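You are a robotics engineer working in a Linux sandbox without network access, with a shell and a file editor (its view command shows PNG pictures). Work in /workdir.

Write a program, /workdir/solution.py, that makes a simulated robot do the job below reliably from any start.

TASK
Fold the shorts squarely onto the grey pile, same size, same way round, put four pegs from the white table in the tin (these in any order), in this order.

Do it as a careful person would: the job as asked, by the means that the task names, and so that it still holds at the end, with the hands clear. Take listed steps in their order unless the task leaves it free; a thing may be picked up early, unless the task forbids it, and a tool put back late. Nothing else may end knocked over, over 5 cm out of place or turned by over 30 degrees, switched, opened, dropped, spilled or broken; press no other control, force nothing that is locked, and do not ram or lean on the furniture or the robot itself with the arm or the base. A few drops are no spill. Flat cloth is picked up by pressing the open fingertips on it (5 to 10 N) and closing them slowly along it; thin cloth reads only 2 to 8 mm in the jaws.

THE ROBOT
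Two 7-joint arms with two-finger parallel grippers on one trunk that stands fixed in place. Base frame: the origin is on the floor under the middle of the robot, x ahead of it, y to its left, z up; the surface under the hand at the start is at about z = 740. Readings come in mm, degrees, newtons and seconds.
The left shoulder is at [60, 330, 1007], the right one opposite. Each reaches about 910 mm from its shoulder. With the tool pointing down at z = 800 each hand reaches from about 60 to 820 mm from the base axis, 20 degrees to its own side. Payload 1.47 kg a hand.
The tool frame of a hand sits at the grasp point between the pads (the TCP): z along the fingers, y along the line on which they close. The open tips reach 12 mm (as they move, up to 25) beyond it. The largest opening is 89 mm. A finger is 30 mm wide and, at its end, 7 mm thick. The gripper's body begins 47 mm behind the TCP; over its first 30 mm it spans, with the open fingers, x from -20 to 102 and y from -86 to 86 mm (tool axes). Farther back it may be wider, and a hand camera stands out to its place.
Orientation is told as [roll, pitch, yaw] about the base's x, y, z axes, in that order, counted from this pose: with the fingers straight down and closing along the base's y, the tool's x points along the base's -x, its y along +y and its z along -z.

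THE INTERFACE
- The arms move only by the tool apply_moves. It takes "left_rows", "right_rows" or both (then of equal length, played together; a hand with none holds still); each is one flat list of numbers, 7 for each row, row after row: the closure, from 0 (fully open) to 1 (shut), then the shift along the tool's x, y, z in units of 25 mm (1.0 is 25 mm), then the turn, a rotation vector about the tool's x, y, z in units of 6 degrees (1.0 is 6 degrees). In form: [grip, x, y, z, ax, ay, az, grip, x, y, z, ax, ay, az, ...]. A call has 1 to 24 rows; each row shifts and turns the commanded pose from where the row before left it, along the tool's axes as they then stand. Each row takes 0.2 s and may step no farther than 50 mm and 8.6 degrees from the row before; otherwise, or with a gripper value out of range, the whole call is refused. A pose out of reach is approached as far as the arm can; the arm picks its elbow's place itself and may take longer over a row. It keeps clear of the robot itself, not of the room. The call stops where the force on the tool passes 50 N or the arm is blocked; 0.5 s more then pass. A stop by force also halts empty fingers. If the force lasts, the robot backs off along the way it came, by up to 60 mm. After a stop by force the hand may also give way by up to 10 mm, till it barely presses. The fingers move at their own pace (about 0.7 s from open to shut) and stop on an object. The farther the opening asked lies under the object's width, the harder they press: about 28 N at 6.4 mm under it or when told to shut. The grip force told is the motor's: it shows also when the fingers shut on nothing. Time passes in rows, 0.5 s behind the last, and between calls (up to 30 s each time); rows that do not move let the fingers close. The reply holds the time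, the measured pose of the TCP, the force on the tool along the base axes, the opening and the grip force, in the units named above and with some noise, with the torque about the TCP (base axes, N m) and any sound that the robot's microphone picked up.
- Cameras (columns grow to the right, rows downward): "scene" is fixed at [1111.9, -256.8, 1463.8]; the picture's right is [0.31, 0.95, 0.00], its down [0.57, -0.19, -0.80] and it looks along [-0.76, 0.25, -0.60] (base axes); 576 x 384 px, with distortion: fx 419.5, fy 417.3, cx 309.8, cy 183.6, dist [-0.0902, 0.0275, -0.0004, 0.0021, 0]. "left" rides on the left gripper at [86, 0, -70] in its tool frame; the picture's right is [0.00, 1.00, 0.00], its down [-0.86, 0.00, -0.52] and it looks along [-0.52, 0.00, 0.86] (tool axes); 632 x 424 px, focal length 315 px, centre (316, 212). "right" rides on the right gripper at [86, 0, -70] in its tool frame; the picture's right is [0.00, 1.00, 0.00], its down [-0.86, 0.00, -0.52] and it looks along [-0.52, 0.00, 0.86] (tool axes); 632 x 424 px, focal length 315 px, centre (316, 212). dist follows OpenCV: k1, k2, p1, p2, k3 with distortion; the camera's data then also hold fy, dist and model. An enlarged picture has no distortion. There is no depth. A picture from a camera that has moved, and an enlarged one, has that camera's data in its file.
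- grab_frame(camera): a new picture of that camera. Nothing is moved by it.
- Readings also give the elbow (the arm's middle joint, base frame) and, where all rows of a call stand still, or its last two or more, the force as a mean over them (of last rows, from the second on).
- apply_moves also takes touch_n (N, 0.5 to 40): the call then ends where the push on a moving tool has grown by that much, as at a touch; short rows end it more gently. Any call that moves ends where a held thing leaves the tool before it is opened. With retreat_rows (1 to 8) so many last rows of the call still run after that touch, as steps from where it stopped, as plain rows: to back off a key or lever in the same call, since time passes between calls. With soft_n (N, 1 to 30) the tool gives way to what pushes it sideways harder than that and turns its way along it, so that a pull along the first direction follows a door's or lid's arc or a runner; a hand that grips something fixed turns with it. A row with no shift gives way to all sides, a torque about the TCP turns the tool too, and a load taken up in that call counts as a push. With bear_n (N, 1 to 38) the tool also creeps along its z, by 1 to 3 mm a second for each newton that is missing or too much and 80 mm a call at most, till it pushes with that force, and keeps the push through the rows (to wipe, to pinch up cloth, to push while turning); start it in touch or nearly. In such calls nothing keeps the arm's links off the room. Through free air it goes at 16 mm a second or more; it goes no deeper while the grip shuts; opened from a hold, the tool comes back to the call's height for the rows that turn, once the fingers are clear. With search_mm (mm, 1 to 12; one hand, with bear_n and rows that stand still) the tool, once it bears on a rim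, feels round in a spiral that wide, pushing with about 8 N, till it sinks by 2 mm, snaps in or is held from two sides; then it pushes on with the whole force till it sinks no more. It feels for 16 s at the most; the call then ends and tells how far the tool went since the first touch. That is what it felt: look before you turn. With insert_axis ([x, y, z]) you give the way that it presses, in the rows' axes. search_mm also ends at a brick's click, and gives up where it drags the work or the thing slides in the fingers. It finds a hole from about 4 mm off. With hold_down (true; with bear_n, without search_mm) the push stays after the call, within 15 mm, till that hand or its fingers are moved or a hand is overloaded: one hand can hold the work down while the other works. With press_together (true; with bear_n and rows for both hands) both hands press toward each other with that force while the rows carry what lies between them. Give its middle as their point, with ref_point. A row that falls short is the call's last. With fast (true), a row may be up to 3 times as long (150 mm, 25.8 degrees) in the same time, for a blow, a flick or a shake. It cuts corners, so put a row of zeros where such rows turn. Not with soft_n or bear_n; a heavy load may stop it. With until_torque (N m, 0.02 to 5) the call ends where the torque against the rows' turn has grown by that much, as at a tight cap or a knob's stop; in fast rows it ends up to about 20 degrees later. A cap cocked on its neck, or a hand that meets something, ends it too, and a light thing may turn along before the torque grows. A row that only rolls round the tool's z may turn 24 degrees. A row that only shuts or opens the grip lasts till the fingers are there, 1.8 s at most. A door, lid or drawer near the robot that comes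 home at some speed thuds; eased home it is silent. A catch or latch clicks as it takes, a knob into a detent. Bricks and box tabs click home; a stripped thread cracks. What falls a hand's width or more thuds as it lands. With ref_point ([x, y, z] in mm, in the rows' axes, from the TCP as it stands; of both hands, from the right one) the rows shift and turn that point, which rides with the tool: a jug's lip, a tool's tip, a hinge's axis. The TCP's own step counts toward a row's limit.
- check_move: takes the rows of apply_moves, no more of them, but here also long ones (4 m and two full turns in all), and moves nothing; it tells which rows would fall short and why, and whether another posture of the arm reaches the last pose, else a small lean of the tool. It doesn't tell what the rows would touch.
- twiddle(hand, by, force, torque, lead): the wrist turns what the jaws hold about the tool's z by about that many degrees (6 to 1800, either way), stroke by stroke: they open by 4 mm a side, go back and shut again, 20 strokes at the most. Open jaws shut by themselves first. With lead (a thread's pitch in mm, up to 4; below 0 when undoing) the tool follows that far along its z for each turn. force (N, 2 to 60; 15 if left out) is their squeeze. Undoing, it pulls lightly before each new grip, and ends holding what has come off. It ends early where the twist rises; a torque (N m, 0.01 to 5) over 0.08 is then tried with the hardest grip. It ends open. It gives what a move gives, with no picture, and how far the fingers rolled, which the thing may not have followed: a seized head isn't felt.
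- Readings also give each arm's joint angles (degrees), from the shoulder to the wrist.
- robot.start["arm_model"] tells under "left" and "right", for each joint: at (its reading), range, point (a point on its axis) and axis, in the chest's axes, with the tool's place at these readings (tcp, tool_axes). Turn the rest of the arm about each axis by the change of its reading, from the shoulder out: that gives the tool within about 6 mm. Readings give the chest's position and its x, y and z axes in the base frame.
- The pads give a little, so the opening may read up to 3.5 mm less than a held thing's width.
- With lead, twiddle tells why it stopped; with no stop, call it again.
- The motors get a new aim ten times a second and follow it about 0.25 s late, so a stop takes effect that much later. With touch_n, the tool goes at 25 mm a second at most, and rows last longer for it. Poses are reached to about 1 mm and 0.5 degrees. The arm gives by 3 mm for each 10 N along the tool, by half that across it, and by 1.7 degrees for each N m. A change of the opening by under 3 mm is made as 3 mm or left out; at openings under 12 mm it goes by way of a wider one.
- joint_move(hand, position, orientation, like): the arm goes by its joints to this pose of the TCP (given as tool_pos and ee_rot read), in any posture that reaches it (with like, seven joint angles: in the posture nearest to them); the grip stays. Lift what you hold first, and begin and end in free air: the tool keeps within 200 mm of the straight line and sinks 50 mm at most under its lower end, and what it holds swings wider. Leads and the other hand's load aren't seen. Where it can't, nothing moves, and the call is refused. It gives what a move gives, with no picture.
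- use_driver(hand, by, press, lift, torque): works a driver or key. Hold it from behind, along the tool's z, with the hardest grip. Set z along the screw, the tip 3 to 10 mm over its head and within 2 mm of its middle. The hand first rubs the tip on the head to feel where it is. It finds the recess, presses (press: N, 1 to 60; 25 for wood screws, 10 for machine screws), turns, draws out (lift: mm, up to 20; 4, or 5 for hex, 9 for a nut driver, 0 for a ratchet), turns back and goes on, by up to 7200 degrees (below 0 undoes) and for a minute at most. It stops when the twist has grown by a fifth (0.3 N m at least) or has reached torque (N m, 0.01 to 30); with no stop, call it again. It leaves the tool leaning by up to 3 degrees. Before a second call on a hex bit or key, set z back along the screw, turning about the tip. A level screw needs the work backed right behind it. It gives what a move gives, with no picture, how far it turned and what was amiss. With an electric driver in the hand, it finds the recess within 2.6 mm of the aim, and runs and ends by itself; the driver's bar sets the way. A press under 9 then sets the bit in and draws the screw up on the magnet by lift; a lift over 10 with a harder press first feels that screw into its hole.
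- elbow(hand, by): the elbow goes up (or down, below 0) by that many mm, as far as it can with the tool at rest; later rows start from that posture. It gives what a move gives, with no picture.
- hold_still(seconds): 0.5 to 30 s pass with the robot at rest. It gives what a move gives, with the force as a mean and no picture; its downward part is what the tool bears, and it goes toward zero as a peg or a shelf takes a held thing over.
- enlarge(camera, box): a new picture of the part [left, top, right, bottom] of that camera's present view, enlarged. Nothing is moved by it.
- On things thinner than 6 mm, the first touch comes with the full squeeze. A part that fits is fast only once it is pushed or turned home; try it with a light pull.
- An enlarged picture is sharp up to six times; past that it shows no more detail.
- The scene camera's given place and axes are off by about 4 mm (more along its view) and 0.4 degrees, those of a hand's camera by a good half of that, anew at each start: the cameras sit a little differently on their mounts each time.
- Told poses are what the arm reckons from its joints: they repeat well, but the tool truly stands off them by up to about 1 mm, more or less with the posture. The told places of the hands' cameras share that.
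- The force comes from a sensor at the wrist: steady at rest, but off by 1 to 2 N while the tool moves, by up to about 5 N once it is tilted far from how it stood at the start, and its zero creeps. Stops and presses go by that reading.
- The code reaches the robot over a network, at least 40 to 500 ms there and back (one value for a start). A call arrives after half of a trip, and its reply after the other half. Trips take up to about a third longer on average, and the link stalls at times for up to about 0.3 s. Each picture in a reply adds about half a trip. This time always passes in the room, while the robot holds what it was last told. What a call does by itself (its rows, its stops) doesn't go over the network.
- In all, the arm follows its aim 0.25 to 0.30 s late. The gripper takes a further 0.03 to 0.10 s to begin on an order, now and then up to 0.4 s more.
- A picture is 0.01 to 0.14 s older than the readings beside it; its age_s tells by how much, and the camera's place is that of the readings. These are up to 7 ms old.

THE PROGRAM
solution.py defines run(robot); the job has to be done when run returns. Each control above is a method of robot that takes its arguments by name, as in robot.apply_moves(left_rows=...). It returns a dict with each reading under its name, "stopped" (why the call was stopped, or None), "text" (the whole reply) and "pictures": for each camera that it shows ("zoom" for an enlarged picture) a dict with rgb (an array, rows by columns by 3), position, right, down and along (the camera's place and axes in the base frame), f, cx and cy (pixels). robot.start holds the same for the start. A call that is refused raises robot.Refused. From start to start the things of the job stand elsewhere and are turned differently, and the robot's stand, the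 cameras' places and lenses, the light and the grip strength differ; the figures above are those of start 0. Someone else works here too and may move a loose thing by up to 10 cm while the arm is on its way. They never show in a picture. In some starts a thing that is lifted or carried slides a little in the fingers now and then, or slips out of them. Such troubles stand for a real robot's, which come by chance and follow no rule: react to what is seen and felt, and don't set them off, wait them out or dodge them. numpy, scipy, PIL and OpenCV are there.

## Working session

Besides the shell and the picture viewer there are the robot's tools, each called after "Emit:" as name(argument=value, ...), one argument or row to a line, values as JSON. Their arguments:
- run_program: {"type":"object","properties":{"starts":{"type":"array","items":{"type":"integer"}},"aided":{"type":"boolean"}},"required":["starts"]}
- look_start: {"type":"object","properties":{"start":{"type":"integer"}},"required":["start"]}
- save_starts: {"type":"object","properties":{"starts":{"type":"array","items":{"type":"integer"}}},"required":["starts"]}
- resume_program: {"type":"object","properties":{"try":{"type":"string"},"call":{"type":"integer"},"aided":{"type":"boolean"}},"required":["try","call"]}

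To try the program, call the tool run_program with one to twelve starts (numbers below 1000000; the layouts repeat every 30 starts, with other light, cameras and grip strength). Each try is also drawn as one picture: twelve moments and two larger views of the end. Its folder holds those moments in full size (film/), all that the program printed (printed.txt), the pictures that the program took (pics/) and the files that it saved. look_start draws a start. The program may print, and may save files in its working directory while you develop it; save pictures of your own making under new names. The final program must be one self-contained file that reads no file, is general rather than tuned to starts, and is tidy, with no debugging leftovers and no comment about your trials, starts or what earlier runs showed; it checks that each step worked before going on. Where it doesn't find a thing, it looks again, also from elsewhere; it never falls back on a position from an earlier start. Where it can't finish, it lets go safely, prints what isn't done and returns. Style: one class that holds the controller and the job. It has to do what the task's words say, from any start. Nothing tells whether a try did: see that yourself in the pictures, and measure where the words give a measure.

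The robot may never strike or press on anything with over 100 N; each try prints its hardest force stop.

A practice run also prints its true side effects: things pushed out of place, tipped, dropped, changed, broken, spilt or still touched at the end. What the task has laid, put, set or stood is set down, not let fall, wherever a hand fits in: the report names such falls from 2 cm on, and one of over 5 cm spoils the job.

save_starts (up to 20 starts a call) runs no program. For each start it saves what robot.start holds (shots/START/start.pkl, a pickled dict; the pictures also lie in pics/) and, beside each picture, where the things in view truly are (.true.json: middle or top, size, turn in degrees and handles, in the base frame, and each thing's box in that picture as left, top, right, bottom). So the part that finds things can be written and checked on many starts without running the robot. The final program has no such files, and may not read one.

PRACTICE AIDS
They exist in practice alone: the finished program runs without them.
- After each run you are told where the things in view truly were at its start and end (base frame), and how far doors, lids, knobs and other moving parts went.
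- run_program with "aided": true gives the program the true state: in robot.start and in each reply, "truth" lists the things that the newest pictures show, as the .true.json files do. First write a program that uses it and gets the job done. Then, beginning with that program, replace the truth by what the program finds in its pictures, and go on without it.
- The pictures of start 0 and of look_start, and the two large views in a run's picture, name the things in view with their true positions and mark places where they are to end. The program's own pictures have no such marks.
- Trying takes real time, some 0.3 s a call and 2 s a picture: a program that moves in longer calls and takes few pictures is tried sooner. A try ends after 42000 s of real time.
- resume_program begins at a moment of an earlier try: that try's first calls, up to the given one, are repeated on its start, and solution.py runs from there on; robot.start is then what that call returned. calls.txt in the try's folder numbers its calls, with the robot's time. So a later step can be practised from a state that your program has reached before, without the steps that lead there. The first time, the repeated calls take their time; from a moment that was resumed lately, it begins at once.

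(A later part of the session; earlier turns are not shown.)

```bash
cd /workdir && cp src/sol.py solution.py && cmp src/sol_v12.py solution.py && wc -l solution.py && ls && cat tmp/u.py && tail -30 tmp/ends.py
```

```text
956 solution.py
__pycache__
dev
pics
runs
shots
solution.py
src
start0
tmp
# measures unaided tries: tmp/ends.py holds the true end poses copied from the report
import sys,glob,json,cv2,numpy as np
sys.path.insert(0,'/workdir/src'); sys.path.insert(0,'/workdir/tmp')
from sol import *
from ends import E
class R: start={'left_finger_gap':89,'right_finger_gap':89}
j=Job(R); tiles=[]; tiles1=[]; half=np.array([139,158.5])
def load(f):
    p=json.load(open(f[:-3]+'json')); p['rgb']=cv2.imread(f)[...,::-1].copy(); return p
def crop(p,v,c,yaw,z,w,h):
    im=j.warp(v,p['rgb'],z); Rm=turn('z',yaw)[:2,:2]
    A=Rm@np.array([[0,-1],[-1,0.]]); b=c-MAP_ORIGIN-A@[w/2,h/2]
    return cv2.warpAffine(im,np.c_[A,b],(w,h),flags=cv2.INTER_LINEAR|cv2.WARP_INVERSE_MAP)[...,::-1].copy()
for d in sorted(sum((glob.glob(f'runs/{a}_*') for a in sys.argv[1:]),[])):
    st=int(d.split('start')[1])
    if st not in E: continue
    (x,y,a),pts=E[st]; c,yaw=np.array([x,y],float),a+90
    fs=sorted(glob.glob(d+'/pics/*.png'))[3:]; cams=''.join(f.split('_')[-1][0] for f in fs); k=cams.index('lrrr')
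    p=load(fs[k+3]); v=j.sort_pixels(p,'right'); o=to_frame(j.cloth_outline([v],PILE_TOP+10),c,yaw)
    f=lambda p:(np.concatenate([-p.min(0),p.max(0)])-np.tile(half,2)).round().astype(int)
    P=to_frame(np.array(pts),c,yaw)
    print(str(st).ljust(7),'L%-2d'%(st%30),'outline n,r,f,l',f(o),'size',(np.ptp(o,axis=0)-2*half).round(),'true corners r,f,l',f(P)[1:],P.round().astype(int).tolist())
    t=crop(p,v,c,yaw,PILE_TOP+10,390,360); cv2.rectangle(t,(195-158,180-139),(195+158,180+139),(0,255,255),1); cv2.putText(t,f'{st} L{st%30}',(4,16),0,0.55,(0,0,255),2); tiles.append(t)
    p=load(fs[k]); v=j.sort_pixels(p,'left'); o=j.cloth_outline([v],TABLE+10)
    t=cv2.resize(crop(p,v,(o.min(0)+o.max(0))/2,0,TABLE+12,420,540),(280,360)); tiles1.append(t)
rows=[np.hstack([a,b]) for a,b in zip(tiles1,tiles)]
while len(rows)%3: rows.append(rows[0]*0)
cv2.imwrite('tmp/a.png',np.vstack([np.hstack(rows[i:i+3]) for i in range(0,len(rows),3)]))
232109:((634,-388,-88),[(659,-557),(706,-527),(773,-419),(771,-430),(762,-236)]),
290578:((559,-358,-88),[(576,-486),(642,-494),(692,-396),(687,-401),(681,-210)]),
15978:((593,-451,-90),[(625,-598),(671,-601),(733,-512),(725,-487),(736,-313)]),
625414:((568,-356,-88),[(630,-511),(648,-496),(711,-357),(696,-396),(687,-201)]),
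974534:((477,-402,-88),[(519,-537),(558,-557),(627,-434),(620,-396),(607,-239)]),
119067:((474,-288,-93),[(488,-423),(534,-448),(624,-314),(592,-335),(607,-142)]),
748481:((678,-402,-89),[(712,-543),(752,-542),(765,-440),(804,-435),(793,-250)]),
182047:((571,-456,-88),[(601,-604),(648,-612),(708,-497),(704,-466),(692,-298)]),
649059:((479,-458,-89),[(518,-592),(565,-606),(619,-494),(616,-474),(609,-295)]),
142610:((492,-350,-87),[(505,-467),(579,-497),(638,-378),(619,-376),(613,-188)]),
178013:((537,-493,-88),[(591,-634),(625,-638),(681,-538),(674,-516),(669,-339)]),
841575:((533,-350,-91),[(566,-485),(605,-508),(679,-382),(665,-350),(661,-184)]),
828061:((576,-398,-87),[(620,-526),(662,-550),(719,-449),(712,-427),(713,-250)]),
5301:((588,-355,-87),[(616,-487),(676,-509),(731,-387),(714,-380),(711,-194)]),
867122:((530,-384,-96),[(533,-532),(589,-553),(671,-434),(651,-443),(670,-252)]),
962689:((594,-449,-86),[(629,-596),(682,-604),(740,-504),(740,-471),(728,-304)]),
723655:((623,-601,-88),[(661,-738),(710,-723),(771,-602),(754,-592),(730,-412)]),
200176:((645,-452,-90),[(690,-578),(730,-590),(779,-489),(770,-478),(765,-293)]),
594084:((482,-285,-96),[(467,-407),(532,-456),(621,-339),(608,-326),(623,-144)]),
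}
E.update({747925:((622,-571,-87),[(666,-718),(709,-710),(769,-611),(763,-590),(754,-413)]),
777055:((622,-569,-87),[(697,-704),(723,-699),(749,-589),(747,-577),(723,-394)])})
E.update({856282:((618,-296,-87),[(643,-437),(706,-447),(760,-327),(751,-349),(741,-154)]),
513848:((529,-407,-90),[(546,-553),(603,-568),(651,-461),(663,-440),(669,-278)]),
361541:((678,-402,-89),[(722,-538),(766,-540),(806,-456),(808,-430),(798,-257)]),
412547:((574,-502,-89),[(620,-629),(649,-659),(713,-541),(706,-518),(704,-343)]),
754134:((484,-282,-98),[(493,-445),(532,-456),(615,-356),(611,-331),(638,-158)]),
612343:((529,-502,-91),[(560,-631),(600,-668),(665,-542),(669,-516),(658,-343)]),
707453:((537,-493,-88),[(577,-637),(616,-651),(679,-527),(673,-495),(656,-329)]),
240458:((529,-407,-90),[(566,-554),(607,-550),(660,-467),(667,-420),(662,-268)])})
```

```bash
cd /workdir && cat solution.py | sed -n 1,480p
```

```text
"""Folds the blue shorts onto the grey pile, then puts the four pegs in the tin.

Lengths are in mm and angles in degrees, in the robot's base frame. A pose is (TCP, tool axes).
"""
import itertools
import math
import re

import cv2
import numpy as np
from scipy.spatial.distance import cdist
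from scipy.spatial.transform import Rotation

TABLE = 740.0
HANDS = ('left', 'right')
OTHER = {'left': 'right', 'right': 'left'}
SHOULDER = {'left': np.array([60.0, 330.0, 1007.0]), 'right': np.array([60.0, -330.0, 1007.0])}
TOOL_DOWN = np.diag([-1.0, 1.0, -1.0])
UP = np.array([0.0, 0.0, 1.0])
OPEN = 89.0
WRIST_BEHIND = 247.0                      # from the TCP back to the last wrist joint
WRIST_OFFSET = 76.0                       # from that joint across to the forearm
FULL_REACH = 925.0                        # from the shoulder to the fingertips
MAP_ORIGIN = np.array([0.0, -950.0])      # top views have one pixel for each mm
MAP_SIZE = (1150, 1750)
PEG_COUNT, PEG_HEIGHT = 4, 16.0
TIN_SIDE, TIN_HEIGHT, TIN_FLOOR = 120.0, 45.0, 4.0
HALF_SIZE = np.array([480.0, 320.0])      # the shorts once they lie leg on leg
PILE_TOP = TABLE + 33
PILE_SIZE = np.array([272.0, 310.0])      # crease to waistband, and across
PILE_SHAPE = np.array([(-141, 157), (143, 153), (132, -38), (96, -39), (63, -55), (62, -133), (49, -134),
                       (47, -150), (-31, -144), (-100, -135), (-143, -117)], float)


def turn(axis, angle):
    return Rotation.from_euler(axis, angle, degrees=True).as_matrix()


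def aim(azimuth, lean=0.0):
    """Tool axes with the fingers leaning toward the azimuth and the camera on that side."""
    return Rotation.from_euler('zyz', [180, -lean, azimuth], degrees=True).as_matrix() @ TOOL_DOWN


def heading(azimuth):
    return np.array([math.cos(math.radians(azimuth)), math.sin(math.radians(azimuth)), 0.0])


def azimuth_of(vector):
    return math.degrees(math.atan2(vector[1], vector[0]))


def wrap(angle, period=360.0):
    return (angle + period / 2) % period - period / 2


def at_height(point, z):
    return np.array([point[0], point[1], z], float)


def tip_offset(axes):
    """From the TCP to the lowest point of the fingertips."""
    return 25 * axes[:, 2] - 12 * np.clip(axes[2, 0] / 0.17, -1, 1) * axes[:, 0]


def tip_pose(tip, axes):
    return np.asarray(tip, float) - tip_offset(axes), axes


def stretch(hand, tcp, axes):
    """The distance from shoulder to wrist that a pose needs."""
    joint = tcp - WRIST_BEHIND * axes[:, 2] - SHOULDER[hand]
    along = joint @ axes[:, 2]
    return math.hypot(along, math.sqrt(max(joint @ joint - along ** 2, 0)) - WRIST_OFFSET)


def bearing_and_spin(hand, tcp, axes):
    """The direction from the shoulder to a pose, and how far the camera's side is turned away from it."""
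    bearing = azimuth_of(tcp - SHOULDER[hand])
    return bearing, wrap(azimuth_of(axes[:, 1]) + 90 - bearing)


def least_lean(hand, tip, azimuth):
    return next((lean for lean in range(0, 60, 2) if stretch(hand, *tip_pose(tip, aim(azimuth, lean))) < 636), 60)


def reachable(hand, point, axes, near=250.0, far=630.0):
    """The pose that holds the point between the fingertips, leaning as little as the arm allows."""
    point = np.asarray(point, float)
    ray = (point - SHOULDER[hand]) / np.linalg.norm(point - SHOULDER[hand])
    hinge = np.cross(axes[:, 2], ray)
    hinge /= np.linalg.norm(hinge)
    if stretch(hand, point - 22 * axes[:, 2], axes) > far:
        leans = np.arange(0, max(math.degrees(math.acos(axes[:, 2] @ ray)) - 17, 1))
    else:
        leans = -np.arange(50)
    for lean in leans:
        leant = Rotation.from_rotvec(hinge * lean, degrees=True).as_matrix() @ axes
        if near <= stretch(hand, point - 22 * leant[:, 2], leant) <= far:
            break
    return point - 22 * leant[:, 2], leant


def outlines(mask, least_area):
    """Outlines of the patches in a top view as base-frame points, the largest first."""
    found = cv2.findContours(mask, cv2.RETR_EXTERNAL, cv2.CHAIN_APPROX_NONE)[0]
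    found = sorted((c for c in found if cv2.contourArea(c) >= least_area), key=cv2.contourArea, reverse=True)
    return [c[:, 0] + MAP_ORIGIN for c in found]


def to_frame(points, centre, yaw):
    return (np.asarray(points, float)[..., :2] - centre[:2]) @ turn('z', yaw)[:2, :2]


def box_around(points, yaw):
    """The box at this yaw that holds an outline: centre, yaw, size and the outline itself."""
    local = to_frame(points, np.zeros(2), yaw)
    low, high = np.percentile(local, [0.5, 99.5], axis=0)
    return {'centre': turn('z', yaw)[:2, :2] @ (low + high) / 2, 'yaw': yaw, 'size': high - low, 'outline': points}


def square_yaw(points, around):
    """The yaw that stands square to the two ends of an outline."""
    def sharpness(yaw):
        along = points @ heading(yaw)[:2]
        return (np.convolve(np.bincount((along - along.min()).astype(int)), np.hanning(11)) ** 2).sum()
    return max(around + np.arange(-15, 15.1, 0.25), key=sharpness)


def place_in(box, x, y, z):
    return at_height(box['centre'], z) + turn('z', box['yaw']) @ [x, y, 0]


def box_distance(box, points):
    return np.linalg.norm(np.maximum(np.abs(to_frame(points, box['centre'], box['yaw'])) - box['size'] / 2, 0), axis=-1)


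class Job:
    """The controller of both arms, what their cameras find, and the job itself."""

    def __init__(self, robot):
        self.robot = robot
        self.state = robot.start
        self.opening = {hand: OPEN for hand in HANDS}
        self.shorts = self.pile = self.tin = None
        self.pegs, self.misses, self.in_tin = [], [], 0

    # ---------------------------------------------------------------- moving

    def tcp(self, hand):
        return np.array(self.state[hand + '_tool_pos'], float)

    def axes(self, hand):
        return Rotation.from_euler('xyz', self.state[hand + '_ee_rot'], degrees=True).as_matrix() @ TOOL_DOWN

    def tip(self, hand):
        return self.tcp(hand) + tip_offset(self.axes(hand))

    def gap(self, hand):
        return self.state[hand + '_finger_gap']

    def holds(self, hand, thickness=0.8):
        return self.opening[hand] == 0 and thickness < self.gap(hand) < 30

    def force(self, hand):
        return np.array(self.state[hand + '_ft_force'], float)

    def shifted(self, hand, shift):
        axes = self.axes(hand)
        return reachable(hand, self.tcp(hand) + 22 * axes[:, 2] + shift, axes, 190, 640)

    def go(self, *keys, step=47.0, carrying=False, **options):
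        """Moves through key poses; True if nothing stopped the hands or kept them short.

        A key maps hands to (TCP, axes, opening), cut short or with None for what stays as it is,
        and may ask under 'rows' for at least that many rows.
        """
        hands = [hand for hand in HANDS if any(hand in key for key in keys)]
        way = [{hand: (self.tcp(hand), self.axes(hand), self.opening[hand]) for hand in hands}]
        for key in keys:
            spans, count = {}, key.get('rows', 1)
            for hand, begin in way[-1].items():
                end = [old if new is None else new for old, new in itertools.zip_longest(begin, key.get(hand, ()))]
                shift, spin = end[0] - begin[0], Rotation.from_matrix(begin[1].T @ end[1]).as_rotvec()
                spans[hand] = (*begin, shift, spin, end[2] - begin[2])
                count = max(count, np.linalg.norm(shift) / step, math.degrees(np.linalg.norm(spin)) / 8.2)
            for part in np.linspace(0, 1, math.ceil(count) + 1)[1:]:
                way.append({hand: (tcp + part * shift, axes @ Rotation.from_rotvec(part * spin).as_matrix(),
                                   opening + part * change)
                            for hand, (tcp, axes, opening, shift, spin, change) in spans.items()})
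        while len(way) > 1:
            batch = way[:25]
            self.state = self.robot.apply_moves(**{hand + '_rows': self.rows(hand, batch) for hand in hands}, **options)
            stop = self.state['stopped'] or ''
            row = re.search(r'row (\d+)', stop)
            done = min(int(row.group(1)), len(batch) - 1) if row else len(batch) - 1
            self.opening.update({hand: batch[done][hand][2] for hand in hands})
            if 'left the tool' in stop and not carrying:
                here = {hand: (self.tcp(hand), self.axes(hand)) for hand in hands}
                return self.go(here, *way[done:], step=step, **options)
            if stop or self.shortfall() > 12:
                return False
            way = way[done:]
        return True

    @staticmethod
    def rows(hand, way):
        numbers = []
        for before, after in zip(way, way[1:]):
            (tcp, axes, _), (next_tcp, next_axes, opening) = before[hand], after[hand]
            spin = Rotation.from_matrix(axes.T @ next_axes).as_rotvec(degrees=True)
            numbers += [np.clip(1 - opening / OPEN, 0, 1), *axes.T @ (next_tcp - tcp) / 25, *spin / 6]
        return [float(number) for number in numbers]

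    def shortfall(self):
        notes = ' '.join(str(value) for name, value in self.state.items() if 'reach' in name)
        return max(map(float, re.findall(r'short by ([0-9.]+) mm', notes)), default=0.0)

    def swing(self, hand, tcp, axes, elbow_out=0.0):
        """Joint move to a pose, in a posture with the elbow high and the wrist far from its limits."""
        side = 1 if hand == 'right' else -1
        bearing, spin = bearing_and_spin(hand, tcp, axes)
        posture = [side * bearing - 0.8 * elbow_out, 25 + 0.3 * elbow_out, elbow_out, 100, -0.5 * elbow_out, 70,
                   -side * spin]
        orientation = Rotation.from_matrix(axes @ TOOL_DOWN).as_euler('xyz', degrees=True)
        try:
            self.state = self.robot.joint_move(hand=hand, position=tcp.tolist(), orientation=orientation.tolist(),
                                               like=posture)
        except self.robot.Refused:
            return False
        return np.linalg.norm(self.tcp(hand) - tcp) < 10

    def carry(self, hand, tcp, axes):
        """A straight move at an easy pace, so that a thing that slips out doesn't fly far."""
        poses = (self.tcp(hand), self.axes(hand)), (tcp, axes)
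        ends = [[*pose[0] + 22 * pose[1][:, 2], sum(bearing_and_spin(hand, *pose))] for pose in poses]
        between = [{hand: reachable(hand, key[:3], aim(key[3]))} for key in np.linspace(*ends, 5)[1:-1]]
        far = np.linalg.norm(tcp - self.tcp(hand)) > 100
        return self.go(*(between if far else []), {hand: (tcp, axes)}, step=32, carrying=True)

    def travel(self, hand, tcp, axes, elbow_out=0.0):
        """Takes a hand through free air to a pose; an empty one goes by a joint move where it can."""
        return (self.holds(hand) and self.carry(hand, tcp, axes)
                or self.swing(hand, tcp, axes, elbow_out) or self.go({hand: (tcp, axes)}))

    def pinch(self, grips, force, rows, inner_stays):
        """Presses the open fingertips on the cloth and closes them along it; grips: hand -> (middle, axes, opening)."""
        def above(height):
            return {hand: (*tip_pose(middle + height * UP, axes), opening)
                    for hand, (middle, axes, opening) in grips.items()}

        if not (self.go(above(35)) and self.go(above(4), step=25)):
            return
        still = {hand: () for hand in grips}
        self.go({**still, 'rows': 4}, bear_n=force)
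        shut = {hand: (self.tcp(hand) + inner_stays * (opening / 2 - 3) * axes[:, 1], None, 0.0)
                for hand, (_, axes, opening) in grips.items()}
        self.go({**shut, 'rows': rows}, still, bear_n=force)

    # ---------------------------------------------------------------- seeing

    def look(self, camera):
        return self.sort_pixels(self.robot.grab_frame(camera=camera)['pictures'][camera], camera)

    def sort_pixels(self, picture, camera):
        """A view: the camera's geometry and a mask for each colour that matters."""
        lens = np.array([[picture['f'], 0, picture['cx'] - 0.5],
                         [0, picture.get('fy', picture['f']), picture['cy'] - 0.5], [0, 0, 1]])
        rgb = np.asarray(picture['rgb'], np.uint8)
        if picture.get('dist') is not None:
            rgb = cv2.undistort(rgb, lens, np.array(picture['dist'], float))
        rgb = cv2.GaussianBlur(rgb, (0, 0), 0.8).astype(np.float32) + 1
        clear = np.ones(rgb.shape[:2], np.uint8)
        if camera in HANDS:
            for finger in self.finger_shapes(self.gap(camera)):
                pixels = finger @ lens.T
                cv2.fillConvexPoly(clear, cv2.convexHull((pixels[:, :2] / pixels[:, 2:]).astype(np.int32)), 0)
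        level = rgb.mean(axis=2)
        plain = (np.ptp(rgb, axis=2) < 0.25 * level) & (clear > 0) & (rgb.max(axis=2) < 250)
        pale = plain & (level >= np.percentile(level[plain], 70)) if plain.any() else level > 0
        white = np.median(rgb[pale], axis=0)
        red, green, blue = np.moveaxis(rgb / white, 2, 0)
        level = (red + green + blue) / 3
        tint = np.ptp(rgb / white, axis=2) / level
        masks = {'blue': (blue > 1.35 * red) & (green > 1.1 * red) & (blue - red > 0.1),
                 'yellow': (green > 1.9 * blue) & (red > 1.9 * blue) & (green > 0.72 * red) & (green > 0.3),
                 'red': (red > 2.0 * green) & (red > 2.0 * blue) & (red > 0.2),
                 'plain': (tint < 0.25) & (level > 0.12) & (clear > 0),
                 'dull': (tint < 0.45) & (level > 0.12)}
        view = {name: mask.astype(np.uint8) * 255 for name, mask in masks.items()}
        view['clear'], view['level'] = clear * 255, np.log(level)
        view['matrix'] = lens @ np.array([picture['right'], picture['down'], picture['along']], float)
        view['position'] = np.array(picture['position'], float)
        return view

    @staticmethod
    def finger_shapes(gap):
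        """The corners of both fingers with their linkage, in the axes of the hand's camera."""
        camera = np.array([[0, 1, 0], [-0.857, 0, -0.515], [-0.515, 0, 0.857]])
        tip = 26 - 14 * (gap / OPEN) ** 2
        levels = ((tip, 16, 9), (tip - 45, 17, 16), (-40, 20, 30))
        for side in (1, -1):
            corners = [(x * half, side * (gap / 2 + y), z) for z, half, thick in levels
                       for x in (1, -1) for y in (-2, thick)]
            yield (np.array(corners) - [86, 0, -70]) @ camera.T

    @staticmethod
    def warp(view, image, z):
        """An image of a view as it would look from straight above if all of it lay at height z."""
        plane = np.column_stack([(1, 0, 0), (0, 1, 0), at_height(MAP_ORIGIN, z) - view['position']])
        return cv2.warpPerspective(image, view['matrix'] @ plane, MAP_SIZE,
                                   flags=cv2.INTER_LINEAR | cv2.WARP_INVERSE_MAP)

    def top_view(self, view, mask, z):
        return (self.warp(view, mask, z) > 127).astype(np.uint8)

    def solids(self, view, colour, height):
        """Boxes round the footprints of the upright things of one colour that stand on the table."""
        mask = cv2.morphologyEx(view[colour], cv2.MORPH_CLOSE, np.ones((7, 7), np.uint8))
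        boxes = []
        for contour in cv2.findContours(mask, cv2.RETR_EXTERNAL, cv2.CHAIN_APPROX_SIMPLE)[0]:
            if cv2.contourArea(contour) < 25:
                continue
            patch = cv2.fillConvexPoly(np.zeros_like(mask), cv2.convexHull(contour), 255)
            rim = (cv2.dilate(patch, np.ones((15, 15), np.uint8)) > patch) & (view['clear'] > 0)
            if (view['dull'] | view['blue'])[rim].sum() < 0.35 * 255 * rim.sum():
                continue
            base = self.top_view(view, patch, TABLE + 2) & self.top_view(view, patch, TABLE + height - 2)
            for outline in outlines(base, 150)[:1]:
                centre, size, yaw = cv2.minAreaRect(outline.astype(np.float32))
                if size[0] < size[1]:
                    size, yaw = size[::-1], yaw + 90
                left, top, width, depth = cv2.boundingRect(contour)
                whole = min(left, top) > 0 and left + width < mask.shape[1] and top + depth < mask.shape[0]
                boxes.append({'centre': np.array(centre), 'size': np.array(size), 'yaw': wrap(yaw, 180),
                              'outline': outline, 'whole': whole})
        return boxes

    def find_tin(self, view):
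        tins = [box for box in self.solids(view, 'red', TIN_HEIGHT) if 100 < box['size'][1] <= box['size'][0] < 140]
        return min(tins, key=lambda box: box['size'][0] - box['size'][1], default=None)

    def find_pegs(self, view):
        pegs = [box for box in self.solids(view, 'yellow', PEG_HEIGHT) if 30 < box['size'][0] < 160]
        for peg in pegs:
            moments = cv2.moments(peg['outline'].astype(np.float32))
            peg['whole'] &= bool(58 < peg['size'][0] < 90 and peg['size'][1] > 13)
            peg['yaw'] = azimuth_of((moments['mu20'] - moments['mu02'], 2 * moments['mu11'])) / 2
        return pegs

    def cloth_outline(self, views, z):
        """The largest blue patch, with what a finger or an arm in the view has cut off from it."""
        mask = np.maximum.reduce([self.top_view(view, view['blue'], z) for view in views])
        parts = outlines(cv2.morphologyEx(mask, cv2.MORPH_OPEN, np.ones((3, 3), np.uint8)), 8000)
        near = [part for part in parts if cdist(part[::5], parts[0][::5]).min() < 110]
        return np.vstack(near) if near else None

    def find_flat_shorts(self, views):
        """The spread shorts: a frame on the middle of the hem, x toward the waistband, and their outline."""
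        outline = self.cloth_outline(views, TABLE + 5)
        if outline is None:
            return None
        yaw = 0.0
        for _ in range(3):
            hem = [outline[np.argmax(outline @ heading(yaw + side)[:2])] for side in (135, -135)]
            waist = [outline[np.argmax(outline @ heading(yaw + side)[:2])] for side in (30, -30)]
            centre = np.mean(hem, axis=0)
            axis = np.mean(waist, axis=0) - centre
            yaw = azimuth_of(axis)
        width, length = np.linalg.norm(hem[0] - hem[1]), np.linalg.norm(axis)
        return {'centre': centre, 'yaw': yaw, 'outline': outline, 'hem': hem, 'length': length,
                'whole': 590 < width < 680 and 440 < length < 520 and 340 < np.linalg.norm(waist[0] - waist[1]) < 450}

    @staticmethod
    def edges(frame, x):
        """The least and the greatest y of an outline at this x, both in its own frame."""
        local = to_frame(frame['outline'], frame['centre'], frame['yaw'])
        across = local[np.argsort(np.abs(local[:, 0] - x))[:40], 1]
        return across.min(), across.max()

    def find_pile(self, view, centre, yaw, reach):
        """Fits the outline of folded shorts to the steps from grey to white, within reach of a guess."""
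        points, normals = [], []
        for begin, end in zip(PILE_SHAPE, np.roll(PILE_SHAPE, -1, axis=0)):
            length = np.linalg.norm(end - begin)
            points += list(np.linspace(begin, end, int(length / 9) + 3)[1:-1])
            normals += [(end - begin)[::-1] * [-1, 1] / length] * (len(points) - len(normals))
        points, normals = np.array(points), np.array(normals)
        plain = cv2.erode(self.top_view(view, view['plain'], PILE_TOP - 4), np.ones((3, 3), np.uint8))
        level = np.where(plain, cv2.blur(self.warp(view, view['level'], PILE_TOP - 4), (3, 3)), np.nan)

        def level_at(places):
            x, y = np.clip(np.rint(places - MAP_ORIGIN).astype(int), 0, np.array(MAP_SIZE) - 1).T
            return level[y, x]

        def fit(centres, angle, band):
            outside, inside = (level_at((points + side * normals) @ turn('z', -angle)[:2, :2] + centres[:, None])
                               for side in (band, -band))
            scores = np.nan_to_num(np.clip(outside - inside, -0.1, 0.3)).mean(axis=0) / 0.3
            return scores.max(), angle, centres[scores.argmax()]

        for span, pitch, swivel, band in ((reach, 10, 4, 9), (12, 3, 1, 5), (3, 1, 0.3, 3)):
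            steps = np.arange(-span, span + 1, pitch)
            centres = np.asarray(centre[:2]) + np.array(list(itertools.product(steps, steps)))
            score, yaw, centre = max((fit(centres, yaw + k * swivel, band) for k in range(-4, 5)), key=lambda f: f[0])
        return {'centre': centre, 'yaw': yaw, 'size': PILE_SIZE} if score > 0.25 else None

    @staticmethod
    def look_pose(hand, point, azimuth, height=340.0):
        """A pose from which the hand's camera sees the table round the point, clear of the fingers."""
        return (*reachable(hand, at_height(point, TABLE + height) - 25 * heading(azimuth), aim(azimuth, 22)), OPEN)

    def survey(self):
        """Finds the spread shorts and the tin from above."""
        views = [self.sort_pixels(picture, camera) for camera, picture in self.robot.start['pictures'].items()]
        for height in (340, 340, 400, 440):
            outline = self.cloth_outline(views, TABLE + 5)
            if outline is None:
                outline = self.cloth_outline([self.look('scene')], TABLE + 5)
            middle = np.array([500.0, 0.0]) if outline is None else (outline.min(axis=0) + outline.max(axis=0)) / 2
            poses = {'right': self.look_pose('right', middle + [0, -270], -90, height),
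                     'left': self.look_pose('left', middle + [0, 270], 90, height)}
            for hand in [hand for hand in poses if not self.swing(hand, *poses[hand][:2])]:
                self.travel(hand, *poses[hand][:2])
            views = [self.look(hand) for hand in HANDS]
            self.shorts = self.find_flat_shorts(views)
            self.tin = self.find_tin(views[0]) or self.tin
            if self.shorts and self.shorts['whole']:
                return
        raise RuntimeError('the shorts were not found lying flat')

    def locate_tin(self, turned=0.0):
        """Brings the left hand over the tin, turned by so much against its sides, and measures it anew."""
        guess = self.tin['centre'] if self.tin else place_in(self.shorts, 260, 380, 0)
        for height in (190, 260, 340, 400):
            azimuth = self.grip_azimuth('left', guess, wrap(self.tin['yaw'], 90) + turned if self.tin else 0)
            self.travel('left', *self.look_pose('left', guess, azimuth, height)[:2])
            tin = self.find_tin(self.look('left'))
            if tin and tin['whole']:
                self.tin = tin
                return
            rough = tin or self.find_tin(self.look('scene'))
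            guess = rough['centre'] if rough else guess
        raise RuntimeError('the tin was not found')

    # ---------------------------------------------------------------- freeing the cloth from the tin

    def touches_tin(self):
        return bool(self.tin) and box_distance(self.tin, self.shorts['outline']).min() < 7

    def draw_tin_off(self, home):
        """Pins the cloth down, tips the tin toward it and draws it off, then stands it 30 mm beside its home."""
        self.locate_tin()
        outline, yaw = self.shorts['outline'], self.shorts['yaw']
        caught = outline[np.argmin(box_distance(self.tin, outline))]
        lengthwise = yaw + wrap(self.tin['yaw'] - yaw, 90)
        along, outward, axes = heading(lengthwise), heading(lengthwise + 90), aim(lengthwise)
        pivot = at_height(self.tin['centre'], TABLE + 2) - (TIN_SIDE / 2 - 1) * outward
        pivot += np.clip((caught - self.tin['centre']) @ along[:2], -30, 30) * along
        wall = tip_pose(pivot + 20 * UP, axes)[0]
        pin = place_in(self.shorts, to_frame(caught, self.shorts['centre'], yaw)[0] + 14, 50, TABLE + 6)
        pinning = aim(yaw + 75, max(35, least_lean('right', pin, yaw + 75)))

        def tipped(angle, shift):
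            tilt = Rotation.from_rotvec(angle * along, degrees=True).as_matrix()
            return {'left': (pivot + tilt @ (wall - pivot) + 34 * UP + shift, tilt @ axes)}

        self.travel('right', *tip_pose(pin + 70 * UP, pinning), elbow_out=30)
        self.go({'left': (wall + 32 * UP, axes, 24.0), 'right': (*tip_pose(pin + 20 * UP, pinning), 14.0)})
        if self.go({'left': (wall,), 'right': tip_pose(pin, pinning)}, step=6, touch_n=8):
            self.go({'left': (None, None, 0.0)})
        if self.holds('left'):
            for depth in (10, 3, 3):
                if self.force('right')[2] < 15:
                    self.go({'right': (self.tcp('right') - depth * UP,)}, step=3)
            self.go(tipped(0, -4 * outward), carrying=True)
        for force in (18, 24, 30):
            if not (self.holds('left') and self.go(tipped(45, 5 * outward), carrying=True)):
                break
            if self.go(tipped(45, 65 * outward), step=10, carrying=True, touch_n=force):
                break
```

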